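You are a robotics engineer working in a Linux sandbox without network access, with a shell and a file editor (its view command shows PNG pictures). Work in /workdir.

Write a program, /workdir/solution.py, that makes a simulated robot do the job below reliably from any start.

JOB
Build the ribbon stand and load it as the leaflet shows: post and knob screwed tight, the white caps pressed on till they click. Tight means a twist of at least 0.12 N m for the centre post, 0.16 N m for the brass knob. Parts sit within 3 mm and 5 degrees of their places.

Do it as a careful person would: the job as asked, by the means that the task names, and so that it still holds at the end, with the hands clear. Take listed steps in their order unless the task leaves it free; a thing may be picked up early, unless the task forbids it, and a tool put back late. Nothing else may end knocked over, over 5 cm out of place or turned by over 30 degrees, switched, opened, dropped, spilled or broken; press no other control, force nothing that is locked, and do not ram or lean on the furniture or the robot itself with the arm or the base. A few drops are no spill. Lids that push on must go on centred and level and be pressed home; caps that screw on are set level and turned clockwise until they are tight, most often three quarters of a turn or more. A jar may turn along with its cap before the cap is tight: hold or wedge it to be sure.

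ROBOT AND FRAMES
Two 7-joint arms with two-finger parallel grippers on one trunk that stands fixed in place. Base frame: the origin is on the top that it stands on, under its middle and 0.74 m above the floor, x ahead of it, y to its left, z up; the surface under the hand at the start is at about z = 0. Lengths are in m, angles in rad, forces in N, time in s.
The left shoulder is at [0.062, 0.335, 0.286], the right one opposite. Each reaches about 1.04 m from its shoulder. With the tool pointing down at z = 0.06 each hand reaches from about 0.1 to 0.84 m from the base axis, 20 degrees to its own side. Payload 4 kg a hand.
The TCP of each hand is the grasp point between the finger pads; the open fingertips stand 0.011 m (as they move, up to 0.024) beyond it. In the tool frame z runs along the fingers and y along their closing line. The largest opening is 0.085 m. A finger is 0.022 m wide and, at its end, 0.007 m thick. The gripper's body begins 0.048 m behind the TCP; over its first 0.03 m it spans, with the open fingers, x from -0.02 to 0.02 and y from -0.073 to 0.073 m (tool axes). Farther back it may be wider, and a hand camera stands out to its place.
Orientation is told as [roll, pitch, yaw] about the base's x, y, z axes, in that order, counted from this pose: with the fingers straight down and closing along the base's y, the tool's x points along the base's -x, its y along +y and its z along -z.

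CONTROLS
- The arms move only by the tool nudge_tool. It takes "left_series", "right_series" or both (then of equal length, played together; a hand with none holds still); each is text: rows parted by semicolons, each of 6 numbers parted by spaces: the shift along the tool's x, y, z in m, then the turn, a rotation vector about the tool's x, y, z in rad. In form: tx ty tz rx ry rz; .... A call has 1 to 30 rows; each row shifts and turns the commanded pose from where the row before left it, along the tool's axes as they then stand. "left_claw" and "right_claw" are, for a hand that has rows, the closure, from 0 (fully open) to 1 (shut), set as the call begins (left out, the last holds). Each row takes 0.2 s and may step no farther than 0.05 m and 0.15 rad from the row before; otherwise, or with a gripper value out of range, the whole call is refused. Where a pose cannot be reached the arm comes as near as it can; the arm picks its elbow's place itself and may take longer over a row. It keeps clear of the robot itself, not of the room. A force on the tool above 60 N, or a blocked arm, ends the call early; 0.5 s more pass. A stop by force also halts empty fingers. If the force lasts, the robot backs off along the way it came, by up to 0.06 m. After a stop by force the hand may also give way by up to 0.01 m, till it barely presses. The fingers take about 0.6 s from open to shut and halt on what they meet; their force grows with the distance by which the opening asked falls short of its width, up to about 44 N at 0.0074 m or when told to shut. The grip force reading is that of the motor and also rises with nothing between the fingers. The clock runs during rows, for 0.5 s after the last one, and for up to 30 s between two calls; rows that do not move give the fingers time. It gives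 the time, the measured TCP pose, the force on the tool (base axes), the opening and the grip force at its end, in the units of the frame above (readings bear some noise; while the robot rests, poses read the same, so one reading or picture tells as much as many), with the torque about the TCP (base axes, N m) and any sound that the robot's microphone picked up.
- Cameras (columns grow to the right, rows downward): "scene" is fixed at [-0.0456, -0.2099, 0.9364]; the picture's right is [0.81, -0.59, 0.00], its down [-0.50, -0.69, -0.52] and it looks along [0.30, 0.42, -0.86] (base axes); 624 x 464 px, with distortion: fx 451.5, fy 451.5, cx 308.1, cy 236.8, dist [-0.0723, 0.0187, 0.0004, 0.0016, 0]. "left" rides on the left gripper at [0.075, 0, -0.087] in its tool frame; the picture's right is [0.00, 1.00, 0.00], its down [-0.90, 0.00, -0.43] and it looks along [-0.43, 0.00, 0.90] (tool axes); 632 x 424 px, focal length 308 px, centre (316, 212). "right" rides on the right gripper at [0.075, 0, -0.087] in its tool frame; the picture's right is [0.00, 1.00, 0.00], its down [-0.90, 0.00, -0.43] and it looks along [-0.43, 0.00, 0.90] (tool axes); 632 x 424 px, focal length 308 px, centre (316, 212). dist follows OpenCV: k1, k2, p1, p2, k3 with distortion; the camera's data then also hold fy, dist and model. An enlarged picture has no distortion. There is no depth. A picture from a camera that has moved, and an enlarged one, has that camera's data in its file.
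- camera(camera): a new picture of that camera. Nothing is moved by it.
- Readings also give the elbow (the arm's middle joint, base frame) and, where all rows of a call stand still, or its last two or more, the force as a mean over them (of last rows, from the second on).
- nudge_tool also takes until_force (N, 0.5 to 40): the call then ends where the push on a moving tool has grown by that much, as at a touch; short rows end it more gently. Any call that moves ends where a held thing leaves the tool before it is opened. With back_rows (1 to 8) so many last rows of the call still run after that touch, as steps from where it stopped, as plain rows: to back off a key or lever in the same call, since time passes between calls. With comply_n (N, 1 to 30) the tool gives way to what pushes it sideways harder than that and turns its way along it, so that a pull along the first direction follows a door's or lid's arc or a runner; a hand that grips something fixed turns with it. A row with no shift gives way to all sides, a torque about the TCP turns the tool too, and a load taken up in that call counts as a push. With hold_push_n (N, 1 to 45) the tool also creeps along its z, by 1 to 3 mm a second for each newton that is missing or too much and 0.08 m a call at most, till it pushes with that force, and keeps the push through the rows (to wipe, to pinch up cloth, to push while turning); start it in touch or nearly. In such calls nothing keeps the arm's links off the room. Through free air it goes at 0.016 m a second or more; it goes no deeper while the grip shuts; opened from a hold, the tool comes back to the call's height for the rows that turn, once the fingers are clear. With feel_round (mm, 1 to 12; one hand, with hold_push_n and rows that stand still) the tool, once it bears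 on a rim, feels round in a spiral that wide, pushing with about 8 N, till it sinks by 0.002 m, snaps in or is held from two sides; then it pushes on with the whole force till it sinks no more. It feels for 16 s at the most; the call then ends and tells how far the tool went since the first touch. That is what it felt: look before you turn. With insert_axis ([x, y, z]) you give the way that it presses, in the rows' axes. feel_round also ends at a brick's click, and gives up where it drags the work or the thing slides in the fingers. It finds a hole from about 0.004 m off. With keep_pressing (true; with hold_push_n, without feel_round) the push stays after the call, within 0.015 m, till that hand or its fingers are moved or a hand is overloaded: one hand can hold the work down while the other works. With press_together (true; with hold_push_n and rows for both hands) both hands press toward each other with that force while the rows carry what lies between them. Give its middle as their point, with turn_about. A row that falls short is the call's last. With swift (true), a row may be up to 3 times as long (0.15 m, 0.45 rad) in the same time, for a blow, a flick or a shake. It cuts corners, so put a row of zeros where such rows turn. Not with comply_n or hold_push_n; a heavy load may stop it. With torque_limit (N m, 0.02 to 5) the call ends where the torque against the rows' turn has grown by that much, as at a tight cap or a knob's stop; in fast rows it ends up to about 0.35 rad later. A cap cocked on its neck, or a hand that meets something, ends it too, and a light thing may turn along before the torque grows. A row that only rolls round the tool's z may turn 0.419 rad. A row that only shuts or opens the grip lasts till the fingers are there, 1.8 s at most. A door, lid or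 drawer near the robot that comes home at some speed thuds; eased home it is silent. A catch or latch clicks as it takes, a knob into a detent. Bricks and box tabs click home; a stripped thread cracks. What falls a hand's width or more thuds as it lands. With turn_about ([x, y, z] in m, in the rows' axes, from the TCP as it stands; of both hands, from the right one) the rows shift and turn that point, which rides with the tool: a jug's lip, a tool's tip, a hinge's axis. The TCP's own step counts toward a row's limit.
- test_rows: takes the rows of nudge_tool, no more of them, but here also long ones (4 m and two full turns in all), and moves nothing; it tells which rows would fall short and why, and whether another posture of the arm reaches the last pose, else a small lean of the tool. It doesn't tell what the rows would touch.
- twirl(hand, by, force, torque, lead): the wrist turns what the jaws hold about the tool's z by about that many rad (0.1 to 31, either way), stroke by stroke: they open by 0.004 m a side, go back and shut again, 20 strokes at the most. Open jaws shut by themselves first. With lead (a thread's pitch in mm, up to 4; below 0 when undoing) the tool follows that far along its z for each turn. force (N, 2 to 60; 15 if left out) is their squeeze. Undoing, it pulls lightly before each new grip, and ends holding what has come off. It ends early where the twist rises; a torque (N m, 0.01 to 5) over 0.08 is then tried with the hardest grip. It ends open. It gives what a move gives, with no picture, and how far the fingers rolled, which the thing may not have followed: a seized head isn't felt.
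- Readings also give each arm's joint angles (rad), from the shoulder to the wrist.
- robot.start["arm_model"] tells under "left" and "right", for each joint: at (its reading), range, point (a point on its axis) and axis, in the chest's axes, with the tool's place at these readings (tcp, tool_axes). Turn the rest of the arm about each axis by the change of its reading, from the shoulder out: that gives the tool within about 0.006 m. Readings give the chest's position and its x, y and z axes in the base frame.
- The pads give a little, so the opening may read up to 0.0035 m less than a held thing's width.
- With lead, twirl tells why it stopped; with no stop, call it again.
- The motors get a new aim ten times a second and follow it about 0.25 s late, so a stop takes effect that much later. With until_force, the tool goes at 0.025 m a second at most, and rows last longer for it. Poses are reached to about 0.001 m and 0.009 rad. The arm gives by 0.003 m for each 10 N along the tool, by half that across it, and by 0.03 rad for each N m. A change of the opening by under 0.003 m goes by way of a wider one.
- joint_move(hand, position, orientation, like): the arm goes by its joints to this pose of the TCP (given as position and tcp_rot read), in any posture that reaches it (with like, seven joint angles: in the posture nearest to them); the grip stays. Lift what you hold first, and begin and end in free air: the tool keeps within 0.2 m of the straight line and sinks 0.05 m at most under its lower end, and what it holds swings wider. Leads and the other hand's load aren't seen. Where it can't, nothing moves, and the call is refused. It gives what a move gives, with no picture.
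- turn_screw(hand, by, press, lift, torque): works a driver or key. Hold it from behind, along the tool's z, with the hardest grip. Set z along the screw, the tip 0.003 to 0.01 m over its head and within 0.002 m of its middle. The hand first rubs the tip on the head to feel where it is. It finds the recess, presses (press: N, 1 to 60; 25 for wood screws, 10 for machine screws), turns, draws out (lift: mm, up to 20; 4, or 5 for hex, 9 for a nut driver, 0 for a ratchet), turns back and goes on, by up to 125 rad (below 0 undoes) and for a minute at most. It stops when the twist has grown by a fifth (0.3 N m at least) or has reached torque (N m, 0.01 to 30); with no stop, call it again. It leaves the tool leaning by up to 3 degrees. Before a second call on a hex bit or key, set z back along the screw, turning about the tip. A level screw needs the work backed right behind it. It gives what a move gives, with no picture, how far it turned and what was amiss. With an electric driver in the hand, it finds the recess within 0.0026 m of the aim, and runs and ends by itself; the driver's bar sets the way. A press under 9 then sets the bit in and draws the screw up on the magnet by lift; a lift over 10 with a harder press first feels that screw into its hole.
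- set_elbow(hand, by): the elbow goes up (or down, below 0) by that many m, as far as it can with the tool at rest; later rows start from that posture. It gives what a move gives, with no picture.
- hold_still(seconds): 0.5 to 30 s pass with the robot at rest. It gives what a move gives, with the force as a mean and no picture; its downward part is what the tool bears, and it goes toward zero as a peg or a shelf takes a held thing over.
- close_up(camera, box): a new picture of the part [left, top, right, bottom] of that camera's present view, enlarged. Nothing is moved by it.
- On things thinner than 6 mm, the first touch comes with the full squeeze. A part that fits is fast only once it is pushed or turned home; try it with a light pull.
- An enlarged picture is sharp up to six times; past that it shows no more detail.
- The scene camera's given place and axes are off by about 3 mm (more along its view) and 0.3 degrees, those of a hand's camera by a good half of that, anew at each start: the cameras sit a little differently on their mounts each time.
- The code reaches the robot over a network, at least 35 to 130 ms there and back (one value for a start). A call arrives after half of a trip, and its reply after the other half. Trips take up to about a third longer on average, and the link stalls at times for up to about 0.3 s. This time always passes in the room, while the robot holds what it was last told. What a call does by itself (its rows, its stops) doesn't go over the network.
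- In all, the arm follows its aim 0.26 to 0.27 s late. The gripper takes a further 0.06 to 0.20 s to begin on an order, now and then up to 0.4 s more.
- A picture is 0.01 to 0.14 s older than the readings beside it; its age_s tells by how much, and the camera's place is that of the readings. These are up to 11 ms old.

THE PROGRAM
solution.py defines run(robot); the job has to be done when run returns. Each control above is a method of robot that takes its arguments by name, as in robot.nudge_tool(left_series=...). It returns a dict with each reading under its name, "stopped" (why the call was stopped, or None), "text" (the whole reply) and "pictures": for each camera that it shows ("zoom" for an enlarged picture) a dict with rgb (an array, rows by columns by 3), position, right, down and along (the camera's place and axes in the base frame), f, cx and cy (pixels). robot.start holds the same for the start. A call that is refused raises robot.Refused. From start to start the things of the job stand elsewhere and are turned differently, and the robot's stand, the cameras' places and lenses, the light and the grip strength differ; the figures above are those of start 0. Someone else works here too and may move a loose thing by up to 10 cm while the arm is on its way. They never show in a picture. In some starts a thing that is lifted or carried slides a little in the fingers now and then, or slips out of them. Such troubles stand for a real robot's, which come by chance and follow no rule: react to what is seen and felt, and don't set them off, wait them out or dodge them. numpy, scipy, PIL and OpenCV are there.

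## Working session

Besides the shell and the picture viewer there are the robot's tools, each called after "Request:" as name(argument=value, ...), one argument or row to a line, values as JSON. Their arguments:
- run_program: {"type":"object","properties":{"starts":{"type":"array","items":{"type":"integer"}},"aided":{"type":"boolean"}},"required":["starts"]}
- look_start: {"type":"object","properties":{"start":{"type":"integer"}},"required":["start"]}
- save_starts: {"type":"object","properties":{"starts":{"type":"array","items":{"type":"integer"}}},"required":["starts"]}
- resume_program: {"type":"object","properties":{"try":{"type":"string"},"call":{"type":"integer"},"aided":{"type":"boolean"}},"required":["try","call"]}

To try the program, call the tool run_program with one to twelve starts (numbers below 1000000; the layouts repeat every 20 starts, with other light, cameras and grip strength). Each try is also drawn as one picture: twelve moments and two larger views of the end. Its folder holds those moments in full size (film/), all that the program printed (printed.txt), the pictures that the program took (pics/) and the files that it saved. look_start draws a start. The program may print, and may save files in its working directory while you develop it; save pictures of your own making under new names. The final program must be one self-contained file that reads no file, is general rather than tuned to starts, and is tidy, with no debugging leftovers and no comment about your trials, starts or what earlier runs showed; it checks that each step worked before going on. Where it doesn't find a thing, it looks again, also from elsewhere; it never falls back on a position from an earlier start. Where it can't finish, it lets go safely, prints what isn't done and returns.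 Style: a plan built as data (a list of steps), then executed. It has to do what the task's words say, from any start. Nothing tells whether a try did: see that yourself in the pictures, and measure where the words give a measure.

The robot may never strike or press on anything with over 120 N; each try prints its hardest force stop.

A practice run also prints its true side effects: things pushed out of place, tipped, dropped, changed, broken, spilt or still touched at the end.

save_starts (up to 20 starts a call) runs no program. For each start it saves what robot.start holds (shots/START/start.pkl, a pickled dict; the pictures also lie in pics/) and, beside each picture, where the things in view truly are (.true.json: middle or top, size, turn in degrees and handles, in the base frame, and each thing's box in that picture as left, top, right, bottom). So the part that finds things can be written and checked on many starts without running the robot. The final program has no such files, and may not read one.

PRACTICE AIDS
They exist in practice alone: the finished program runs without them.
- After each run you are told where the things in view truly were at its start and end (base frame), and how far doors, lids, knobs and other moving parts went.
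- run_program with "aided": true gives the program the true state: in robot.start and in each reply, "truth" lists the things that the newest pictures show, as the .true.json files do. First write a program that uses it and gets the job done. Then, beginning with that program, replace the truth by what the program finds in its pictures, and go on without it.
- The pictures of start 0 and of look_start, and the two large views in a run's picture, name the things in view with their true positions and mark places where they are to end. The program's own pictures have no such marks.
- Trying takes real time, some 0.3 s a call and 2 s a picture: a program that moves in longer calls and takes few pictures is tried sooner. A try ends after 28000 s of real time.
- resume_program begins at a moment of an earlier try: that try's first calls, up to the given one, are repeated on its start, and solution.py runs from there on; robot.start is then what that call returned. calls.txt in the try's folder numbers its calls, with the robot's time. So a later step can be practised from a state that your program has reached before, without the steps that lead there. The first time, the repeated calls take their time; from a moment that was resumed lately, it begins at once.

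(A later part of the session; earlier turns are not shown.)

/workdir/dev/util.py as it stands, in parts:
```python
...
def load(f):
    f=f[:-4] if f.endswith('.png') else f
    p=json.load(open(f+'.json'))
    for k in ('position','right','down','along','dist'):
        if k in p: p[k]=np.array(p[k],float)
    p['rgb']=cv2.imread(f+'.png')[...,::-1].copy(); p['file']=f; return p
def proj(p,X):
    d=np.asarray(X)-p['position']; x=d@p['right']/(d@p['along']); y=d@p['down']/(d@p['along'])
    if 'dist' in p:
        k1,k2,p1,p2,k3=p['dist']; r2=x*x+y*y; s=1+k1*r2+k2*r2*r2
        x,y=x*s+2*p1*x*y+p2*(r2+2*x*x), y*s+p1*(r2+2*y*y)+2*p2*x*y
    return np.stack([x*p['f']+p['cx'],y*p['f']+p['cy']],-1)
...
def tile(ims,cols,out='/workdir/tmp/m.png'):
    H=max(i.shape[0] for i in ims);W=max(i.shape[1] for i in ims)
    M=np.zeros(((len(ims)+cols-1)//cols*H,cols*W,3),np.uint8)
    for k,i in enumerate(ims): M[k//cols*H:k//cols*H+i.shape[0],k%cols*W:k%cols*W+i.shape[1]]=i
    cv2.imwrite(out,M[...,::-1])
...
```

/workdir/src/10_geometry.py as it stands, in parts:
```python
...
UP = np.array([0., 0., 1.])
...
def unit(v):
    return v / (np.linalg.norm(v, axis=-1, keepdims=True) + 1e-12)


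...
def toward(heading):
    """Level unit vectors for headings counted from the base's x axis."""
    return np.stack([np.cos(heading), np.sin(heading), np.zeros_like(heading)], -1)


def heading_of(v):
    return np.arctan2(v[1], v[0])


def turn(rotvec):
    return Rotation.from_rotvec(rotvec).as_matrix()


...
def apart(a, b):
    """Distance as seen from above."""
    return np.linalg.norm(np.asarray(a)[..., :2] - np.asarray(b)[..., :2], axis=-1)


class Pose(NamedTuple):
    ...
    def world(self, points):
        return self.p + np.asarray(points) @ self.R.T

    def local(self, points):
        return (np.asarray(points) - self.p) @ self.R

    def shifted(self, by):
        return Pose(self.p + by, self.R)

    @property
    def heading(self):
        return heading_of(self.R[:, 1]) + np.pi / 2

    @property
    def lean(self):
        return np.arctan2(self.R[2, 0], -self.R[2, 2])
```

View /workdir/tmp/m.png

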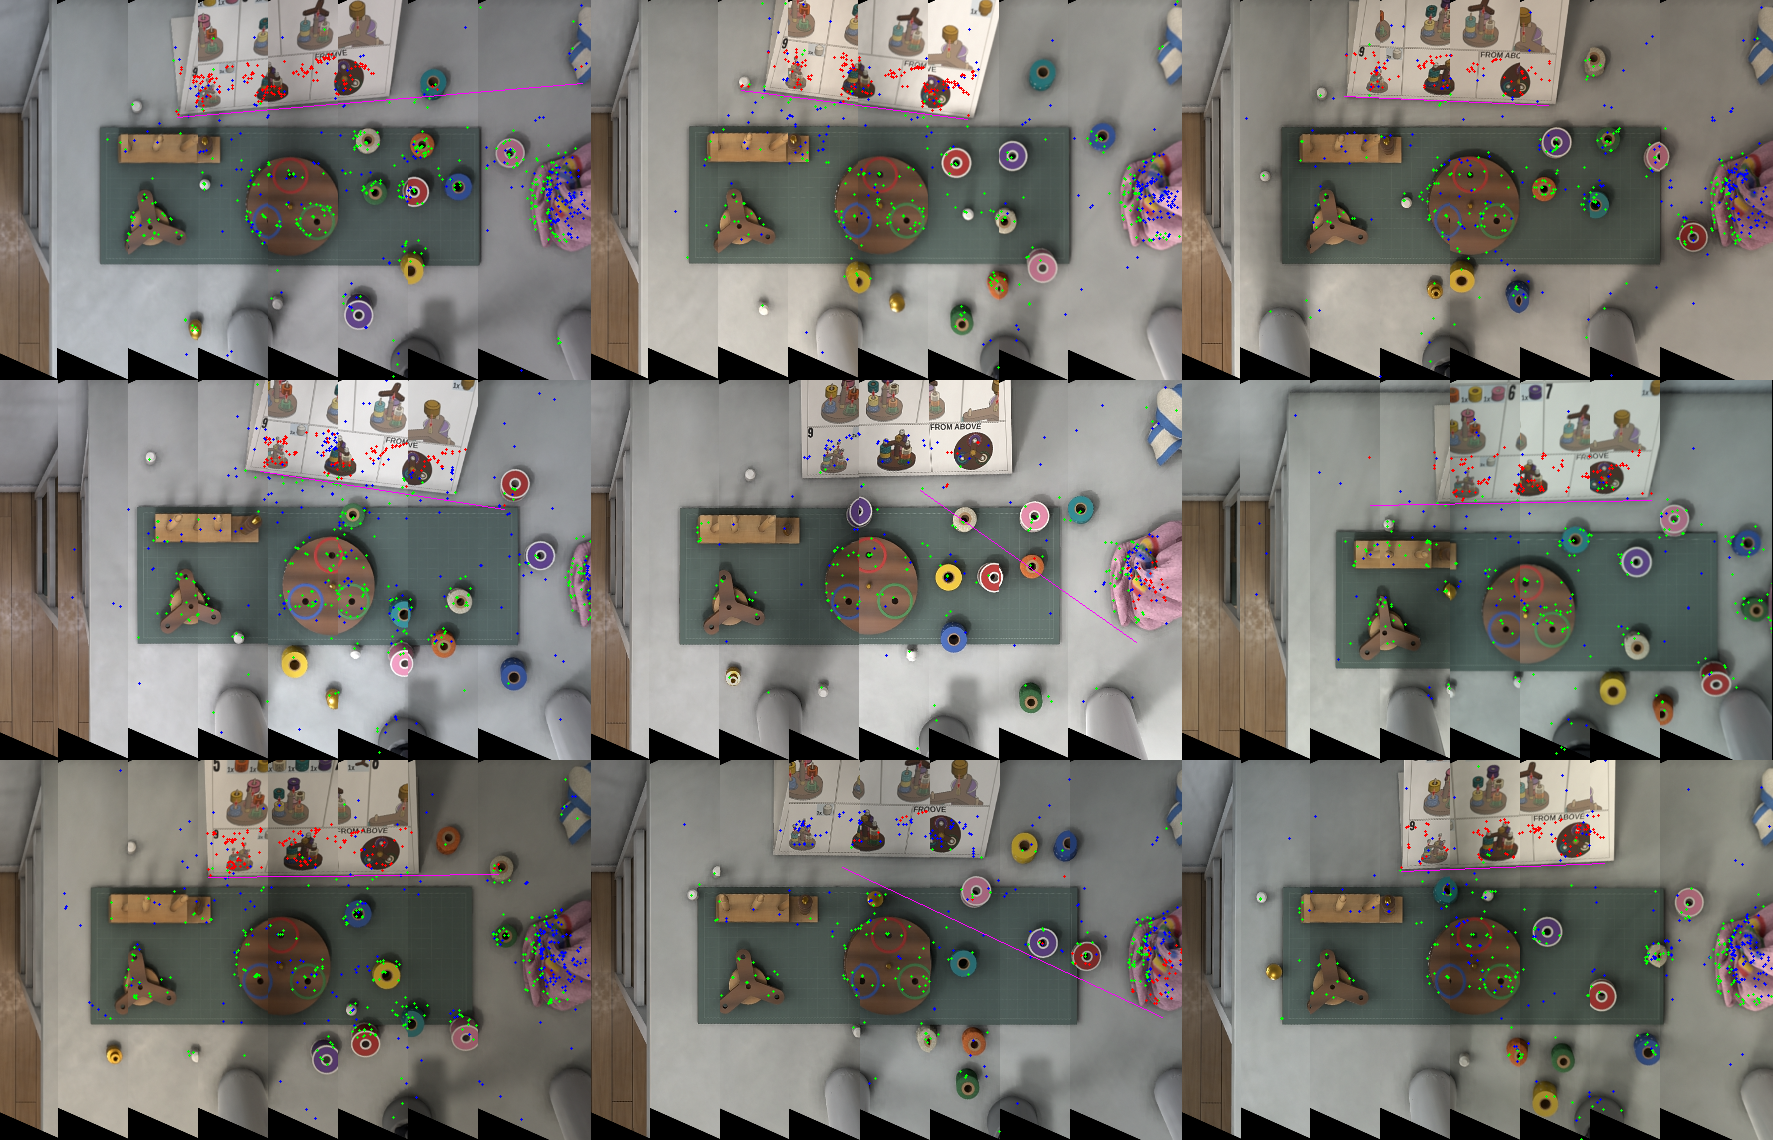

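```bash
cd /workdir && cat > tmp/a.py <<'E'
import sys,pickle,glob,time; sys.path.insert(0,'dev')
from util import *
D=pickle.load(open('runs/015_start112/survey.pkl','rb'))
ims=[]
for d in (D[0],D[4],D[5]):
    p=d['pic']; s,t=np.meshgrid(np.arange(0.25,-0.25,-0.001),np.arange(0.32,-0.02,-0.001))
    G=np.array([0.4865,0.2,0])+s[...,None]*np.array([0,1,0])+t[...,None]*np.array([.5,0,.866])
    uv=(proj(p,G)-0.5).astype(np.float32); im=cv2.remap(p['rgb'],uv[...,0],uv[...,1],cv2.INTER_LINEAR); ims.append(cv2.convertScaleAbs(im,alpha=1.4))
tile(ims,3)
S={}
def sample(p,X):
    uv=proj(p,X)-.5
    if uv[:,1].min()<2 or uv[:,1].max()>250 or uv[:,0].min()<2 or uv[:,0].max()>629: return None
    return np.median(p['rgb'][uv[:,1].round().astype(int),uv[:,0].round().astype(int)],0)
a=np.linspace(0,6.28,24); ring=np.stack([np.cos(a),np.sin(a),0*a],1)
for f in sorted(glob.glob('runs/015_*/survey.pkl')):
    D=pickle.load(open(f,'rb')); T={(t['name'],tuple(t['centre'])):t for d in D for t in d['truth']}
    post=[np.array(t['centre']) for t in T.values() if t['name']=='centre post'][0]; B=post-[.105,.165,post[2]-.033]
    for side in ('left','right'):
        P=[d['pic'] for d in D if d['side']==side]
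        px=np.concatenate([p['rgb'][:250:4,::4].reshape(-1,3) for p in P]).astype(float); g=px[(px.min(1)>0.8*px.max(1))]; g=g[g.sum(1)>np.median(g.sum(1))*0.8]; w=np.median(g,0)
        for p in P:
            items=[('base',B+ring*0.015),('mat',B+[0.03,0.13,-0.026]+ring*0.01),('rack',post*[1,1,0]+[-0.015,0.08,.033]+ring*0.005),('plate',post*[1,1,0]+[-.145,.115,.031]+ring*.01),('rest',post*[1,1,0]+[-.145-.027,.115-.005,.023]+ring*.003)]
            items+=[('ring '+n,B+0.055*np.array([np.cos(k*2.094),np.sin(k*2.094),0])+ring*.0297) for k,n in enumerate(['red','blue','green'])]
            for t in T.values():
                r={'ribbon spool':.017,'tape roll':.017,'twine bobbin':.016,'peg cap':.005,'brass knob':.011}.get(t['name'])
                if r: items.append((t['name'],np.r_[t['centre'][:2],t['foot_top_z'][1]-0.001]+ring*r))
            for n,X in items:
                c=sample(p,X)
                if c is None: continue
                c=c/w; h,s_,v=cv2.cvtColor(c.astype(np.float32)[None,None],cv2.COLOR_RGB2HSV)[0,0]
                if n=='ribbon spool': n='purple' if 230<h<300 else 'pink' if s_<.5 else 'red'
                if n=='tape roll': n='yellow' if h<100 else 'teal' if h<200 else 'blue'
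                if n=='twine bobbin': n='green' if h>80 else 'orange' if s_>.5 else 'cream'
                if n.endswith('red') and h<100: h+=360
                S.setdefault(n,[]).append((h,s_,v))
    print(f[14:17],[(t['name'][-4:],t['centre'],t['tilt']) for t in T.values() if t['name'] in('peg cap','brass knob')])
for n,v in S.items(): v=np.array(v); print(n.ljust(11),len(v),'h',np.percentile(v[:,0],[0,50,100]).round(),'s',np.percentile(v[:,1],[0,50,100]).round(2),'v',np.percentile(v[:,2],[0,50,100]).round(2))
E
python tmp/a.py
```

```text
100 [(' cap', [0.504, 0.555, 0.01], 0), (' cap', [0.353, 0.419, 0.017], 0), (' cap', [0.125, 0.274, 0.01], 0)]
101 [(' cap', [0.296, 0.075, 0.017], 0), (' cap', [0.548, 0.52, 0.01], 0), (' cap', [0.111, 0.482, 0.01], 0)]
103 [(' cap', [0.318, 0.081, 0.017], 0), (' cap', [0.53, 0.248, 0.01], 0)]
108 [(' cap', [0.559, 0.502, 0.01], 0), (' cap', [0.212, 0.33, 0.017], 0)]
109 [(' cap', [0.177, 0.066, 0.01], 88), (' cap', [0.529, 0.39, 0.01], 0)]
110 [(' cap', [0.11, 0.251, 0.01], 0), (' cap', [0.427, 0.374, 0.013], 23), (' cap', [0.129, 0.12, 0.01], 0)]
112 [(' cap', [0.541, 0.548, 0.01], 0), (' cap', [0.23, 0.11, 0.017], 0), (' cap', [0.137, 0.422, 0.01], 0)]
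116 [(' cap', [0.448, 0.64, 0.013], 25), (' cap', [0.182, 0.312, 0.01], 0), (' cap', [0.494, 0.592, 0.01], 0)]
118 [(' cap', [0.447, 0.224, 0.017], 0), (' cap', [0.128, 0.269, 0.01], 0)]
119 [(' cap', [0.137, 0.536, 0.01], 0), (' cap', [0.515, 0.345, 0.01], 90), (' cap', [0.498, 0.276, 0.01], 180)]
base        19 h [20. 23. 26.] s [0.3  0.44 0.5 ] v [0.43 0.57 0.77]
mat         20 h [109. 162. 168.] s [0.12 0.13 0.14] v [0.47 0.58 0.6 ]
ring red    18 h [361. 362. 367.] s [0.6  0.66 0.7 ] v [0.75 0.93 1.14]
ring blue   12 h [221. 225. 234.] s [0.42 0.56 0.61] v [0.66 0.81 1.1 ]
peg cap     52 h [  4.  25. 358.] s [0.01 0.03 0.06] v [0.69 1.26 1.67]
rack        20 h [30. 31. 32.] s [0.46 0.49 0.51] v [0.93 1.   1.12]
plate       19 h [19. 22. 24.] s [0.32 0.43 0.49] v [0.66 0.73 0.83]
rest        20 h [26. 29. 30.] s [0.34 0.44 0.51] v [0.88 0.96 1.13]
ring green  15 h [ 85. 115. 128.] s [0.28 0.36 0.41] v [0.51 0.72 0.87]
purple      18 h [264. 266. 267.] s [0.49 0.51 0.52] v [0.67 0.9  1.1 ]
green       19 h [121. 127. 131.] s [0.33 0.38 0.42] v [0.58 0.64 0.74]
cream       19 h [37. 40. 42.] s [0.14 0.15 0.17] v [1.05 1.11 1.31]
red         18 h [360. 361. 361.] s [0.65 0.66 0.68] v [0.86 1.06 1.31]
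blue        18 h [221. 222. 224.] s [0.57 0.65 0.67] v [0.86 1.   1.12]
yellow      20 h [45. 46. 47.] s [0.68 0.74 0.77] v [1.03 1.29 1.56]
teal        17 h [184. 186. 188.] s [0.55 0.64 0.67] v [0.61 0.81 0.95]
orange      19 h [19. 21. 23.] s [0.68 0.7  0.73] v [1.01 1.1  1.25]
pink        18 h [336. 337. 338.] s [0.36 0.39 0.4 ] v [1.17 1.24 1.48]
```

View /workdir/tmp/m.png

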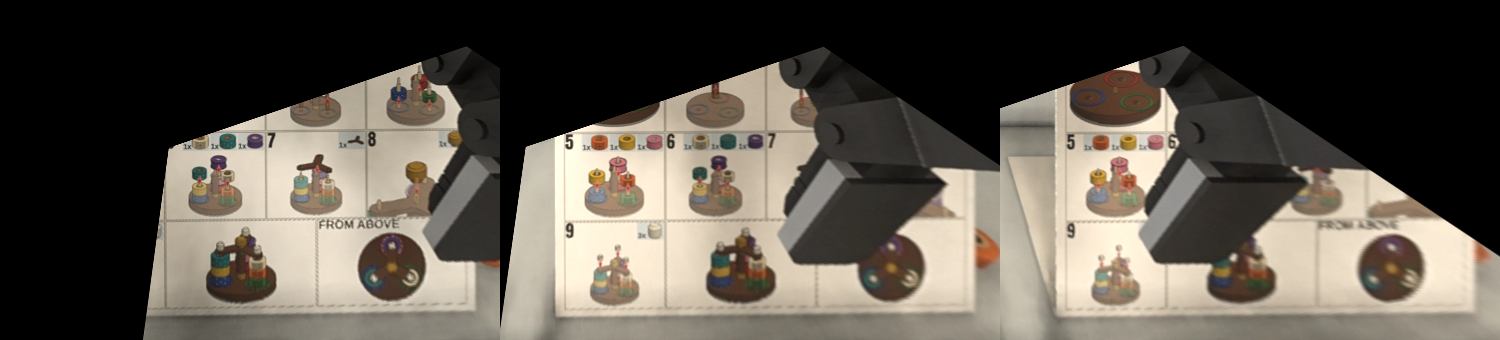

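```bash
cd /workdir && cat > src/00_head.py <<'E'
"""Builds the ribbon stand and loads it as its leaflet shows.

PLAN lists the steps. For each, the hand cameras find the part, a hand fetches it (standing it
upright first if need be) and mounts it by touch, and a last look confirms that it sits right.
Lengths are in metres, angles in radians, forces in newtons.
"""
from dataclasses import dataclass
from functools import cached_property, lru_cache
from itertools import product
from typing import NamedTuple

import cv2
import numpy as np
from scipy.optimize import least_squares
from scipy.spatial.transform import Rotation


E
cat > src/20_shapes.py <<'E'
# ---------------------------------------------------------------- what the things look like

def circle(radius, centre, start=0., end=2 * np.pi):
    count = int(np.clip((end - start) * radius / 0.0025, 20, 48))
    return np.asarray(centre) + radius * toward(np.linspace(start, end, count + 1))


def pieces(lines, longest):
    """Cuts polylines into short pieces; returns their middles and their spans."""
    middles, spans = [], []
    for line in map(np.asarray, lines):
        for a, b in zip(line, line[1:]):
            count = int(np.linalg.norm(b - a) / longest) + 1
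            middles += [a + (b - a) * (i + 0.5) / count for i in range(count)]
            spans += [(b - a) / count] * count
    return np.array(middles), np.array(spans)


class Drawing:
    """A thing known by edges that are always in view."""

    def __init__(self, lines, longest=0.01):
        self.points, self.spans = pieces(lines, longest)

    def edges(self, eye):
        return self.points, self.spans


class Slab:
    """A flat part; its outline runs anticlockwise and its holes run clockwise."""

    def __init__(self, loops, height):
        self.height = height
        self.points, self.spans = pieces(loops, 0.004)
        self.radius = apart(self.points, UP).max()

    def edges(self, eye):
        near = UP * np.copysign(self.height / 2, eye[2])
        wall = (np.cross(self.spans, UP) * (eye - self.points)).sum(1) > 0
        return np.r_[self.points + near, self.points[wall] - near], np.r_[self.spans, self.spans[wall]]


class Lathed:
    """A round part, given in mm by (diameter, height) corners from foot to top and by further circles."""

    def __init__(self, corners, circles=()):
        self.height = corners[-1][1] / 1000
        rims = np.array([*corners, *circles]) / [2000, 1000] - [0, self.height / 2]
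        self.radii, self.levels = rims[:len(corners)].T
        self.radius = self.radii.max()
        self.points, self.spans = pieces([circle(r, UP * z) for r, z in rims], 1.)
        self.flank = pieces([np.c_[self.radii, 0 * self.radii, self.levels]], 0.003)

    def edges(self, eye):
        """The circles and contour lines that are seen from eye, given in the part's own frame."""
        (r, _, z), (dr, _, dz) = self.flank[0].T, self.flank[1].T
        grazing = (r * dz + dr * (eye[2] - z)) / (dz * np.hypot(*eye[:2]) + 1e-12)
        r, z, dr, dz, grazing = (v[np.abs(grazing) < 1, None] for v in (r, z, dr, dz, grazing))
        points, spans = self.points, self.spans
        for side in (1, -1):
            out = toward(heading_of(eye) + side * np.arccos(grazing[:, 0]))
            points, spans = np.r_[points, out * r + UP * z], np.r_[spans, out * dr + UP * dz]
        rays = points[:, None] + unit(eye - points)[:, None] * np.geomspace(0.0005, 0.04, 14)[:, None]
        body = np.interp(rays[..., 2], self.levels, self.radii, 0, 0)
        seen = (apart(rays, UP) > body - 0.0001).all(1)
        return points[seen], spans[seen]


RING_HEADINGS = {'red': 0., 'blue': 2 * np.pi / 3, 'green': 4 * np.pi / 3}
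SEATS = {'middle': np.zeros(3), **{ring: 0.055 * toward(a) for ring, a in RING_HEADINGS.items()}}
MAT_TOP, BASE_TOP, RACK_TOP = 0.007, 0.033, 0.033
BASE_RADIUS = 0.088
LEAFLET_HALF, LEAFLET_SLOPE = 0.21, np.array([0.5, 0., 0.866])


def plate_loops():
    arm = np.r_[[[0.0075, -0.013, 0]], circle(0.013, SEATS['red'], -np.pi / 2, np.pi / 2), [[0.0075, 0.013, 0]]]
    return ([arm @ turn(UP * a).T for a in RING_HEADINGS.values()]
            + [circle(0.0046, seat)[::-1] for seat in SEATS.values()])


def leaflet_lines():
    across = [[(-LEAFLET_HALF, up), (LEAFLET_HALF, up)] for up in (0.005, 0.1, 0.189)]
    upward = [[(side, 0.005), (side, 0.19)] for side in (-LEAFLET_HALF, 0.1, LEAFLET_HALF)]
    return [[LEAFLET_SLOPE * up + [0, side, 0] for side, up in line] for line in across + upward]


RINGS = Drawing([circle(r, SEATS[ring]) for ring in RING_HEADINGS for r in (0.0274, 0.032)])
RACK = Drawing([[(0.025 * x, 0.0775 * y, 0) for x, y in ((1, 1), (-1, 1), (-1, -1), (1, -1), (1, 1))]])
LEAFLET = Drawing(leaflet_lines(), 0.015)
PLATE = Slab(plate_loops(), 0.008)
POST = Lathed([(22, 0), (22, 84), (8, 84), (8, 104), (6, 105)], [(22, 10)])
PEG = Lathed([(10, 0), (12, 1), (12, 104), (8, 104), (8, 120), (3, 126)])
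SPOOL = Lathed([(52, 0), (52, 2), (47, 2), (47, 24), (52, 24), (52, 26)],
               [(d, z) for d in (14.5, 20.4, 47) for z in (0, 26)])
TAPE = Lathed([(46, 0), (46, 26)], [(d, z) for d in (18, 22) for z in (0, 26)])
BOBBIN = Lathed([(42, 0), (42, 26)], [(d, z) for d in (14.5, 23.5) for z in (0, 26)])
KNOB = Lathed([(18, 0), (18, 8), (30, 8), (30, 20), (22, 24)], [(9, 0)])
CAP = Lathed([(20, 0), (20, 15), (12, 19)], [(8.5, 0)])

# Hue in degrees and saturation, once the table's grey has been made neutral.
COLOURS = {'red': (1, 0.66), 'orange': (21, 0.72), 'brown': (22, 0.43), 'wood': (30, 0.48),
           'cream': (40, 0.16), 'brass': (42, 0.78), 'yellow': (46, 0.74), 'green': (125, 0.38),
           'mat': (162, 0.13), 'teal': (186, 0.63), 'blue': (223, 0.6), 'purple': (266, 0.51),
           'pink': (337, 0.39), 'white': (30, 0.02)}


E
cat > src/30_vision.py <<'E'
# ---------------------------------------------------------------- pictures

@dataclass
class Lens:
    """What has been learnt about one camera: its colour cast and how it sits on its mount."""
    grey: np.ndarray
    error: Pose = Pose(np.zeros(3), np.eye(3))

    def balance(self, pictures):
        """Takes the table, the commonest light and pale thing in view, as neutral grey."""
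        colours = np.concatenate([p.rgb[p.clear > 0][::17] for p in pictures]).astype(np.float32)
        for paleness in (0.75, 0.92):
            balanced = colours / self.grey
            pale = colours[balanced.min(1) > paleness * balanced.max(1)]
            self.grey = np.median(pale[pale.sum(1) > 0.8 * np.median(pale.sum(1))], axis=0)


def sample(image, pixels):
    """The image's values at a table of pixel positions; 0 outside it."""
    return cv2.remap(image, np.clip(pixels, -9, 9999).astype(np.float32), None, cv2.INTER_LINEAR)


class Picture:
    def __init__(self, data, lens, fingers):
        self.rgb, self.lens, self.f = np.asarray(data['rgb'], np.uint8), lens, data['f']
        self.centre = np.array([data['cx'], data['cy']]) - 0.5
        axes = np.array([data['right'], data['down'], data['along']]).T
        self.given = Pose(np.array(data['position'], float), Rotation.from_matrix(axes).as_matrix())
        self.clear = np.ones(self.rgb.shape[:2], np.uint8)
        for corners in fingers:
            cv2.fillConvexPoly(self.clear, cv2.convexHull(self.pixels(corners).astype(np.int32)), 0)

    @property
    def camera(self):
        return self.given.carrying(self.lens.error)

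    def pixels(self, points):
        seen = self.camera.local(points)
        return self.centre + self.f * seen[..., :2] / np.maximum(seen[..., 2:], 0.002)

    def scale(self, point):
        """Pixels per metre at that point."""
        return self.f / max(self.camera.local(point)[2], 0.02)

    def shows(self, point):
        return bool(sample(self.clear, self.pixels(point)[None, None]).item())

    @cached_property
    def edge_levels(self):
        """Edges as doubled-angle vectors of length up to 1, from fine to coarse."""
        smooth = cv2.GaussianBlur(np.log(self.rgb / self.lens.grey + 0.3, dtype=np.float32), (0, 0), 1.)
        gx, gy = (cv2.Sobel(smooth, -1, *order, scale=1 / 8) for order in ((1, 0), (0, 1)))
        field = np.dstack([(gx * gx - gy * gy).sum(2), (2 * gx * gy).sum(2)])
        field /= cv2.dilate(np.linalg.norm(field, axis=2), np.ones((5, 5)))[..., None] + 0.012 ** 2
        levels = [field * self.clear[..., None]]
        while len(levels) < 6:
            levels.append(cv2.pyrDown(levels[-1]) * (1.4 if len(levels) == 1 else 1.8))
        return levels

    def edge_strength(self, pixels, normals, level=0):
        """How clearly an edge runs across the normals at these pixels, up to 1."""
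        field = sample(self.edge_levels[level], pixels / 2 ** level)
        nx, ny = normals[..., 0], normals[..., 1]
        return np.clip(field[..., 0] * (nx * nx - ny * ny) + field[..., 1] * 2 * nx * ny, -1, 1)


class Outline:
    """The edges that a shape at some pose would leave in a picture."""

    def __init__(self, shape, pose, picture):
        points, spans = shape.edges(pose.local(picture.camera.p))
        pixels = picture.pixels(pose.world(points))
        along = picture.pixels(pose.world(points + spans / 2)) - pixels
        keep = sample(picture.clear, pixels[None])[0] > 0
        self.picture, self.pose, self.scale = picture, pose, picture.scale(pose.p)
        self.points, self.pixels = points, pixels
        self.normals = unit(along[:, ::-1] * [1, -1])
        self.lengths = keep * 2 * np.linalg.norm(along, axis=1) / self.scale

    def support(self, shifts, blur):
        """For each shift of the shape, by how many metres found edges outweigh missing ones."""
        level = int(np.clip(np.round(np.log2(blur * self.scale * 1.5)), 0, 5))
        pixels = self.picture.pixels(self.pose.world(self.points) + shifts[:, None])
        return (self.picture.edge_strength(pixels, self.normals, level) - 0.25) @ self.lengths

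    def nearest_edges(self, reach):
        """For each point, where along its normal the best edge within reach lies, and how clear it is."""
        reach = max(reach * self.scale, 2.)
        steps = np.arange(-np.ceil(reach) - 2, np.ceil(reach) + 2.1, 0.5)[:, None]
        strength = self.picture.edge_strength(self.pixels + steps[..., None] * self.normals, self.normals).clip(0)
        best = (strength * np.exp(-(steps / reach) ** 2)).argmax(0)
        offset = steps[best, 0]
        for _ in range(2):
            peak = strength * (np.abs(steps - offset) < 1.8) + 1e-9
            offset = (peak * steps).sum(0) / peak.sum(0)
        clearness = strength[best, np.arange(len(best))] * (self.lengths > 0)
        return (self.pixels * self.normals).sum(1) + offset, clearness

    def misfit(self, pose, found, clearness):
        """How far, in metres, the edges of the shape at this pose lie from those found."""
        across = (self.picture.pixels(pose.world(self.points)) * self.normals).sum(1)
        return (across - found) * clearness / self.scale


class Fit(NamedTuple):
    pose: Pose
    support: float      # grows with the length of edge that was found
    share: float        # the share of the expected edges that was found


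def judged(shape, pose, pictures):
    outlines = [Outline(shape, pose, picture) for picture in pictures]
    support = sum(outline.support(np.zeros((1, 3)), 0.0003)[0] for outline in outlines)
    return Fit(pose, support, 0.25 + support / (sum(outline.lengths.sum() for outline in outlines) + 0.005))


def refined(shape, start, pictures, slack, reach=0.002, axes=np.eye(3)):
    """Draws a shape onto the nearest edges; slack is the shift and turn it may need, along these axes."""
    def moved(x):
        return Pose(start.p + axes @ (x * slack)[:3], turn(axes @ (x * slack)[3:]) @ start.R)

    x = np.zeros(6)
    for reach in np.geomspace(reach, 0.0005, 6):
        outlines = [Outline(shape, moved(x), picture) for picture in pictures]
        edges = [outline.nearest_edges(reach) for outline in outlines]
        misfit, *probes = (np.concatenate([o.misfit(pose, *e) for o, e in zip(outlines, edges)])
                           for pose in map(moved, [x, *(x + 0.01 * np.eye(6))]))
        slope, step = (np.array(probes) - misfit) / 0.01, np.zeros(6)
        for _ in range(4):
            weighted = slope / ((misfit + step @ slope) ** 2 + (reach / 2) ** 2)
            step = -np.linalg.solve(weighted @ slope.T + 4 * np.eye(6), weighted @ misfit + 4 * x)
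        x = x + step
    return judged(shape, moved(x), pictures)


def grid(step, x=0., y=0., z=0.):
    """Shifts out to these distances along each axis."""
    return np.array(list(product(*(step * np.arange(-round(e / step), round(e / step) + 1) for e in (x, y, z)))))


def best_fit(shape, guesses, pictures, shifts, blur, slack, axes=np.eye(3), keep=4):
    """Tries every guessed pose at every shift and refines the most promising few."""
    rough = []
    for guess in guesses:
        support = sum(Outline(shape, guess, picture).support(shifts, blur) for picture in pictures)
        rough.append((support.max(), guess.shifted(shifts[support.argmax()])))
    rough.sort(key=lambda entry: -entry[0])
    fits = [refined(shape, pose, pictures, slack, 2 * blur, axes) for _, pose in rough[:keep]]
    return max(fits, key=lambda fit: fit.support)


def likeness(balanced, colour):
    """From 0 to 1, how well each pixel of a balanced image matches a named colour."""
    hue, saturation = COLOURS[colour]
    h, s, v = cv2.split(cv2.cvtColor(balanced.astype(np.float32), cv2.COLOR_RGB2HSV))
    off = np.radians(h - hue)
    miss = (((s * np.cos(off) - saturation) / (0.05 + 0.22 * saturation)) ** 2
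            + (s * np.sin(off) / (0.05 + 0.08 * saturation)) ** 2)
    return (v > 0.25) / (1 + miss ** 3)


def disc(radius):
    return cv2.getStructuringElement(cv2.MORPH_ELLIPSE, (2 * round(radius) + 1,) * 2)


class TopView:
    """A picture redrawn as a map of the level plane at some height."""
    STEP = 0.002

    def __init__(self, picture, z):
        steps = np.arange(-0.4, 0.4, self.STEP)
        eye = picture.camera.p
        self.places = np.dstack([*np.meshgrid(eye[0] + steps, eye[1] + steps), np.full((len(steps),) * 2, z)])
        pixels = picture.pixels(self.places)
        self.valid = (sample(picture.clear, pixels) > 0) & (apart(self.places, eye) < 1.2 * (eye[2] - z))
        self.colours = (sample(picture.rgb, pixels) / picture.lens.grey).astype(np.float32)

    def mask(self, colour):
        mask = likeness(self.colours, colour) * self.valid
        if colour == 'white':       # told from the table only by being lighter than what is round it
            light = cv2.GaussianBlur(self.colours.mean(2), (0, 0), 0.7)
            around = cv2.morphologyEx(light, cv2.MORPH_OPEN, disc(0.018 / self.STEP))
            mask = mask * np.clip((light / (around + 0.01) - 1.03) / 0.08, 0, 1)
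        return mask.astype(np.float32)

    def blobs(self, colour, radius):
        """(strength, place) of the patches of this colour and about this size."""
        mask = self.mask(colour)
        inner, outer = (cv2.blur(mask, (2 * round(r / self.STEP) + 1,) * 2) for r in (0.8 * radius, 2 * radius))
        strength = cv2.GaussianBlur(inner - outer, (0, 0), 0.25 * radius / self.STEP)
        peaks = (strength > 0.1) & (strength == cv2.dilate(strength, np.ones((15, 15))))
        return list(zip(strength[peaks], self.places[peaks]))


E
python - <<'E'
s=open('/workdir/src/10_geometry.py').read()
s=s.replace('''    def shifted(self, by):
        return Pose(self.p + by, self.R)
''','''    def shifted(self, by):
        return Pose(self.p + by, self.R)

    def carrying(self, other):
        """Where a thing is whose pose in this frame is other."""
        return Pose(self.world(other.p), self.R @ other.R)

    def inverse(self):
        return Pose(-self.p @ self.R, self.R.T)
''')
open('/workdir/src/10_geometry.py','w').write(s)
E
cat > src/25_hand.py <<'E'
# ---------------------------------------------------------------- the hand's own shape

OPEN = 0.085
CAMERA = np.array([0.075, 0., -0.087])      # in the tool's frame


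def fingertip(width):
    """How far the fingers, which swing on an arc, reach beyond the TCP at this opening."""
    return np.sqrt(0.0572 ** 2 - (width / 2 - 0.0065) ** 2) - 0.0331


def lofted(sections):
    """Blocks of eight corners between cross-sections given as (z, x from, x to, y from, y to)."""
    rings = [[(x, y, z) for x in (x0, x1) for y in (y0, y1)] for z, x0, x1, y0, y1 in sections]
    return [np.array(a + b) for a, b in zip(rings, rings[1:])]


def finger_blocks(width):
    tip, pad = fingertip(width), width / 2
    finger = lofted([(tip, -0.011, 0.011, pad, pad + 0.008),
                     (tip - 0.006, -0.011, 0.011, pad, pad + 0.014),
                     (tip - 0.036, -0.012, 0.012, pad, pad + 0.018),
                     (tip - 0.048, -0.019, 0.019, pad + 0.002, pad + 0.031),
                     (-0.066, -0.02, 0.02, 0.008 + pad / 3, 0.064 + pad / 5),
                     (-0.093, -0.02, 0.02, 0.008, 0.07)])
    return finger + [block * [1, -1, 1] for block in finger]


@lru_cache(64)
def hand_balls(width):
    """The hand as balls (x, y, z, radius) in the tool's frame."""
    blocks = (finger_blocks(width)
              + lofted([(-0.048, -0.02, 0.02, -0.03, 0.03), (-0.08, -0.022, 0.022, -0.035, 0.035)])
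              + lofted([(-0.084, 0.075, 0.09, -0.015, 0.015), (-0.105, 0.05, 0.1, -0.015, 0.015)])
              + lofted([(-0.085, -0.054, -0.03, -0.018, 0.018), (-0.122, -0.054, -0.03, -0.018, 0.018)])
              + lofted([(-0.143, 0.03, 0.08, -0.047, 0.047), (-0.165, 0.03, 0.08, -0.047, 0.047)]))
    sides = [block[[i, i | bit]] for block in blocks for i in range(8) for bit in (1, 2, 4) if not i & bit]
    points = np.unique(np.concatenate([pieces(sides, 0.012)[0], *blocks]).round(4), axis=0)
    wrist = [(0, 0, z, 0.046) for z in np.arange(-0.125, -0.34, -0.025)]
    return np.r_[np.c_[points, np.zeros(len(points))], wrist]


E
cat > dev/vis.py <<'E'
import sys,pickle,glob,time
exec(''.join(open(f).read() for f in sorted(glob.glob('/workdir/src/*.py'))))
sys.path.insert(0,'/workdir/dev')
from util import tile
def survey(f):
    D=pickle.load(open(f,'rb')); L={s:Lens(np.full(3,150,np.float32)) for s in('left','right')}
    P=[Picture(d['pic'],L[d['side']],[Pose(d['p'],d['R']).world(b) for b in finger_blocks(0.085)]) for d in D]
    for l in L.values(): l.balance([p for p in P if p.lens is l])
    T=list({(t['name'],tuple(t['centre'])):t for d in D for t in d['truth']}.values())
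    return P,T
def overlay(shape,pose,pic,size=200,half=None,text=''):
    o=Outline(shape,pose,pic); c=pic.pixels(pose.p); half=(half or 1.3*np.linalg.norm(o.points,axis=1).max())*o.scale; k=size/2/half
    M=np.array([[k,0,size/2-k*c[0]],[0,k,size/2-k*c[1]]]); im=cv2.warpAffine(pic.rgb,M,(size,size),flags=cv2.INTER_CUBIC)
    for q,l in zip(o.pixels*k+M[:,2],o.lengths):
        x,y=np.round(q).astype(int)
        if l>0 and 0<=x<size and 0<=y<size: im[y,x]=(0,255,0) if size<250 else (255,0,255)
    cv2.putText(im,text,(2,11),0,0.38,(255,255,0),1); return im
E
cat > tmp/a.py <<'E'
exec(open('dev/vis.py').read())
ims=[]
for f in sorted(glob.glob('runs/015_*/survey.pkl')):
    P,T=survey(f); t0=time.time()
    V=[TopView(p,0.02) for p in P]; t1=time.time()
    out=[]
    for col,r in (('brown',.088),('red',.025),('pink',.025),('cream',.021),('green',.021),('orange',.021),('yellow',.023),('blue',.023),('brass',.015),('white',.01)):
        B=sorted([b for v in V for b in v.blobs(col,r)],key=lambda b:-b[0]); K=[]
        for s,p in B:
            if all(apart(p,q)>0.025+r*.5 for _,q in K): K.append((s,p))
        def nm(p):
            t=min(T,key=lambda t:apart(t['centre'],p)); return t['name'][-4:].strip() if apart(t['centre'],p)<0.025 else '(%.2f,%.2f)'%tuple(p[:2])
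        out.append(col+': '+' '.join('%.2f%s'%(s,nm(p)) for s,p in K[:12 if col=='white' else 3]))
    print(f[14:17],round(t1-t0,1),round(time.time()-t1,1),' | '.join(out))
    if len(ims)<6: ims+= [(P[4].rgb*(0.5+0.5*P[4].clear[...,None])+[60,0,0]*(1-P[4].clear[...,None])).astype(np.uint8),np.dstack([V[4].mask('white'),V[4].mask('cream'),V[4].mask('brown')]).__mul__(255).astype(np.uint8)]
tile(ims,3)
E
python tmp/a.py
```

```text
100 0.3 0.8 brown: 0.52(0.31,0.24) 0.48(0.10,0.81) 0.39(0.41,0.83) | red: 0.42pool 0.15(0.39,-0.32) 0.12(0.30,-0.29) | pink: 0.43pool 0.35(0.39,-0.37) 0.31(0.37,-0.26) | cream: 0.52bbin 0.47(0.66,-0.34) 0.47(0.58,-0.33) | green: 0.45bbin | orange: 0.52bbin 0.32(0.70,0.37) 0.21post | yellow: 0.61roll 0.32(0.08,0.44) 0.25(0.71,0.33) | blue: 0.49roll 0.30(0.62,-0.33) 0.29(0.66,-0.39) | brass: 0.52(0.08,0.44) 0.46(0.71,0.33) 0.44roll | white: 0.64cap 0.61cap 0.55(0.02,-0.03) 0.53(0.11,0.45) 0.52(0.19,0.31) 0.51cap 0.51(0.19,0.11) 0.51(0.06,-0.11) 0.50(0.13,0.31) 0.49(0.22,-0.28) 0.48(0.42,-0.14) 0.48(0.06,0.03)
101 0.3 0.7 brown: 0.52(0.31,0.24) 0.39(0.10,0.80) 0.30(0.41,0.83) | red: 0.40pool 0.16(0.39,-0.32) 0.11(0.31,-0.29) | pink: 0.42pool 0.37(0.38,-0.36) 0.32(0.27,-0.28) | cream: 0.63bbin 0.48(0.58,-0.33) 0.46(0.66,-0.34) | green: 0.40bbin | orange: 0.48bbin 0.42(0.77,0.36) 0.21(0.68,0.34) | yellow: 0.50roll 0.34(0.13,0.22) 0.19(0.70,0.38) | blue: 0.47roll 0.27(0.62,-0.33) 0.25(0.67,-0.39) | brass: 0.56(0.13,0.22) 0.45roll 0.37(0.64,0.11) | white: 0.63cap 0.60cap 0.57(0.19,-0.02) 0.57cap 0.55(0.19,0.03) 0.54(0.16,0.24) 0.54(0.67,-0.05) 0.52(0.22,-0.28) 0.52(0.48,0.06) 0.51(0.57,0.10) 0.51(0.71,-0.36) 0.51(0.03,-0.03)
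103 0.2 0.8 brown: 0.51(0.11,0.50) 0.51(0.32,-0.06) 0.39(0.40,0.53) | red: 0.42pool 0.17(0.39,-0.61) 0.14(0.31,-0.59) | pink: 0.43pool 0.35(0.39,-0.66) 0.33(0.37,-0.56) | cream: 0.43(0.58,-0.63) 0.43(0.66,-0.64) 0.41bbin | green: 0.47bbin | orange: 0.53bbin 0.36(0.74,0.10) 0.22post | yellow: 0.49roll 0.28(0.74,0.06) 0.25(0.15,0.03) | blue: 0.46roll 0.30(0.62,-0.63) 0.28(0.67,-0.69) | brass: 0.52(0.74,0.06) 0.50(0.15,0.03) 0.46(0.67,-0.16) | white: 0.62cap 0.59(0.19,-0.13) 0.59cap 0.56(0.49,0.19) 0.55(0.19,-0.36) 0.53(0.19,0.00) 0.53(0.37,0.36) 0.53(0.49,0.14) 0.53(0.19,-0.17) 0.52(0.56,-0.27) 0.52(0.19,-0.30) 0.51(0.22,-0.56)
108 0.2 0.7 brown: 0.52(0.31,0.14) 0.50(0.10,0.73) 0.47(0.41,0.79) | red: 0.41pool 0.15(0.31,-0.39) 0.15(0.39,-0.42) | pink: 0.40pool 0.31(0.39,-0.46) 0.31(0.38,-0.38) | cream: 0.59(0.66,-0.45) 0.55bbin 0.32(0.58,-0.42) | green: 0.46bbin | orange: 0.51bbin 0.45(0.77,0.19) 0.23post | yellow: 0.48roll 0.34(0.10,0.14) 0.18(0.70,0.22) | blue: 0.43roll 0.34(0.62,-0.43) 0.24(0.68,-0.48) | brass: 0.53(0.10,0.14) 0.47roll 0.40(0.65,-0.06) | white: 0.64cap 0.62cap 0.56(0.07,0.15) 0.56(0.47,0.43) 0.54(0.13,0.15) 0.52(0.40,-0.24) 0.52(0.19,-0.20) 0.51(0.03,-0.03) 0.51(0.06,0.29) 0.51(0.20,0.27) 0.51(0.07,-0.29) 0.50(0.38,-0.31)
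109 0.2 0.7 brown: 0.52(0.31,0.14) 0.46(0.10,0.69) 0.39(0.41,0.71) | red: 0.43pool 0.25(0.37,0.16) 0.23(0.31,-0.40) | pink: 0.44pool 0.32(0.39,-0.46) 0.28(0.28,-0.37) | cream: 0.54(0.67,-0.44) 0.51bbin 0.46(0.58,-0.43) | green: 0.45bbin | orange: 0.54bbin 0.24(0.42,0.29) 0.21(0.67,0.13) | yellow: 0.50roll 0.25(0.14,0.42) 0.22(0.74,0.17) | blue: 0.46roll 0.29(0.62,-0.43) 0.27(0.67,-0.49) | brass: 0.48roll 0.46(0.14,0.43) 0.45(0.74,0.17) | white: 0.60cap 0.55(0.48,0.32) 0.55cap 0.53(0.11,0.25) 0.53(0.21,-0.23) 0.52(0.36,-0.68) 0.52(0.13,0.39) 0.51(0.06,0.05) 0.51(0.43,-0.24) 0.51(0.19,0.33) 0.50(0.19,0.43) 0.50(0.53,-0.09)
110 0.2 0.6 brown: 0.50(0.26,0.09) 0.49(0.10,0.70) 0.48(0.39,0.77) | red: 0.36pool 0.25(0.32,0.10) 0.19(0.25,-0.46) | pink: 0.47pool 0.33(0.33,-0.51) 0.33(0.22,-0.42) | cream: 0.45bbin 0.34(0.64,0.24) 0.30(0.54,0.24) | green: 0.38bbin | orange: 0.54bbin 0.34(0.67,0.17) 0.32(0.67,0.25) | yellow: 0.49roll 0.40(0.30,0.24) 0.27(0.68,0.20) | blue: 0.63roll 0.21(0.51,-0.49) 0.12(0.55,-0.46) | brass: 0.58(0.30,0.25) 0.49(0.68,0.20) 0.48(0.68,0.12) | white: 0.57cap 0.57(-0.03,0.35) 0.56(0.44,0.24) 0.55cap 0.55(0.43,-0.23) 0.53(0.48,0.06) 0.53(0.42,-0.15) 0.53(0.46,0.02) 0.53(0.49,-0.09) 0.53(0.14,-0.00) 0.53(0.56,-0.10) 0.51(0.28,-0.29)
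112 0.3 0.8 brown: 0.51(0.11,0.80) 0.50(0.31,0.25) 0.39(0.41,0.82) | red: 0.40pool 0.16(0.39,-0.33) 0.16(0.32,-0.29) | pink: 0.42pool 0.35(0.39,-0.36) 0.31(0.28,-0.26) | cream: 0.48bbin 0.44(0.67,-0.34) 0.39(0.58,-0.33) | green: 0.44bbin | orange: 0.50bbin 0.35(0.70,0.33) 0.31(0.69,0.25) | yellow: 0.53roll 0.28(0.70,0.29) 0.25(0.14,0.59) | blue: 0.47roll 0.30(0.62,-0.33) 0.29(0.67,-0.39) | brass: 0.51(0.70,0.29) 0.51(0.15,0.59) 0.45(0.64,0.00) | white: 0.62cap 0.61cap 0.56(0.77,0.10) 0.56(0.19,0.57) 0.56cap 0.56(0.20,-0.15) 0.53(0.47,0.58) 0.53(0.58,-0.07) 0.53(0.18,0.02) 0.52(0.57,0.03) 0.52(0.19,0.14) 0.52(0.53,-0.05)
116 0.2 0.7 brown: 0.53(0.31,0.25) 0.51(0.11,0.81) 0.38(0.41,0.84) | red: 0.43pool 0.15(0.39,-0.32) 0.13(0.31,-0.29) | pink: 0.44pool 0.37(0.39,-0.37) 0.30(0.28,-0.26) | cream: 0.46bbin 0.46(0.58,-0.33) 0.45(0.66,-0.34) | green: 0.43bbin 0.13(0.27,0.16) | orange: 0.51bbin 0.35(0.77,0.36) 0.22(0.68,0.35) | yellow: 0.47roll 0.36(0.44,0.27) 0.19(0.53,0.02) | blue: 0.47roll 0.31(0.62,-0.33) 0.29(0.66,-0.39) | brass: 0.61(0.44,0.27) 0.46(0.69,0.05) 0.45roll | white: 0.64cap 0.61cap 0.59(0.54,-0.07) 0.57(0.22,-0.26) 0.57(0.19,0.05) 0.53(0.37,-0.13) 0.53(0.06,0.04) 0.53(0.68,0.47) 0.52(0.30,-0.13) 0.51cap 0.51(0.13,0.08) 0.51(0.45,-0.13)
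118 0.2 0.7 brown: 0.52(0.31,0.24) 0.44(0.11,0.80) 0.31(0.40,0.83) | red: 0.52pool 0.16(0.39,-0.32) 0.12(0.31,-0.29) | pink: 0.43pool 0.35(0.38,-0.37) 0.31(0.28,-0.26) | cream: 0.55bbin 0.44(0.66,0.39) 0.44(0.58,-0.33) | green: 0.41bbin | orange: 0.53bbin 0.38(0.72,0.32) 0.26post | yellow: 0.60roll 0.32(0.30,0.65) 0.30(0.72,0.27) | blue: 0.44roll 0.29(0.62,-0.34) 0.29(0.66,-0.40) | brass: 0.58(0.30,0.65) 0.53(0.72,0.27) 0.50roll | white: 0.62cap 0.61cap 0.58(0.44,0.67) 0.54(0.22,-0.28) 0.53(0.10,0.08) 0.53(0.05,0.07) 0.52(0.44,0.64) 0.51(0.59,0.02) 0.51(0.05,0.14) 0.51(0.12,0.13) 0.51(0.11,0.31) 0.50(0.19,0.17)
119 0.3 0.9 brown: 0.51(0.31,0.25) 0.37(0.11,0.78) 0.29(0.41,0.80) | red: 0.38pool 0.14(0.39,-0.32) 0.14(0.31,-0.29) | pink: 0.43pool 0.32(0.39,-0.35) 0.32(0.38,-0.27) | cream: 0.57(0.66,-0.34) 0.51bbin 0.40(0.58,-0.32) | green: 0.43bbin | orange: 0.54bbin 0.25post 0.18(0.68,0.39) | yellow: 0.50roll 0.37(0.25,0.04) 0.20(0.75,0.38) | blue: 0.63roll 0.32(0.62,-0.32) 0.27(0.67,-0.38) | brass: 0.57(0.25,0.04) 0.46roll 0.44(0.70,0.10) | white: 0.56cap 0.56(0.54,0.13) 0.55(0.47,0.26) 0.54(0.52,-0.18) 0.53(0.13,0.32) 0.52(0.58,0.40) 0.52(0.53,0.18) 0.52(0.69,0.50) 0.51(0.44,-0.16) 0.51(0.74,0.41) 0.50(0.49,0.43) 0.50(0.51,0.05)
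```

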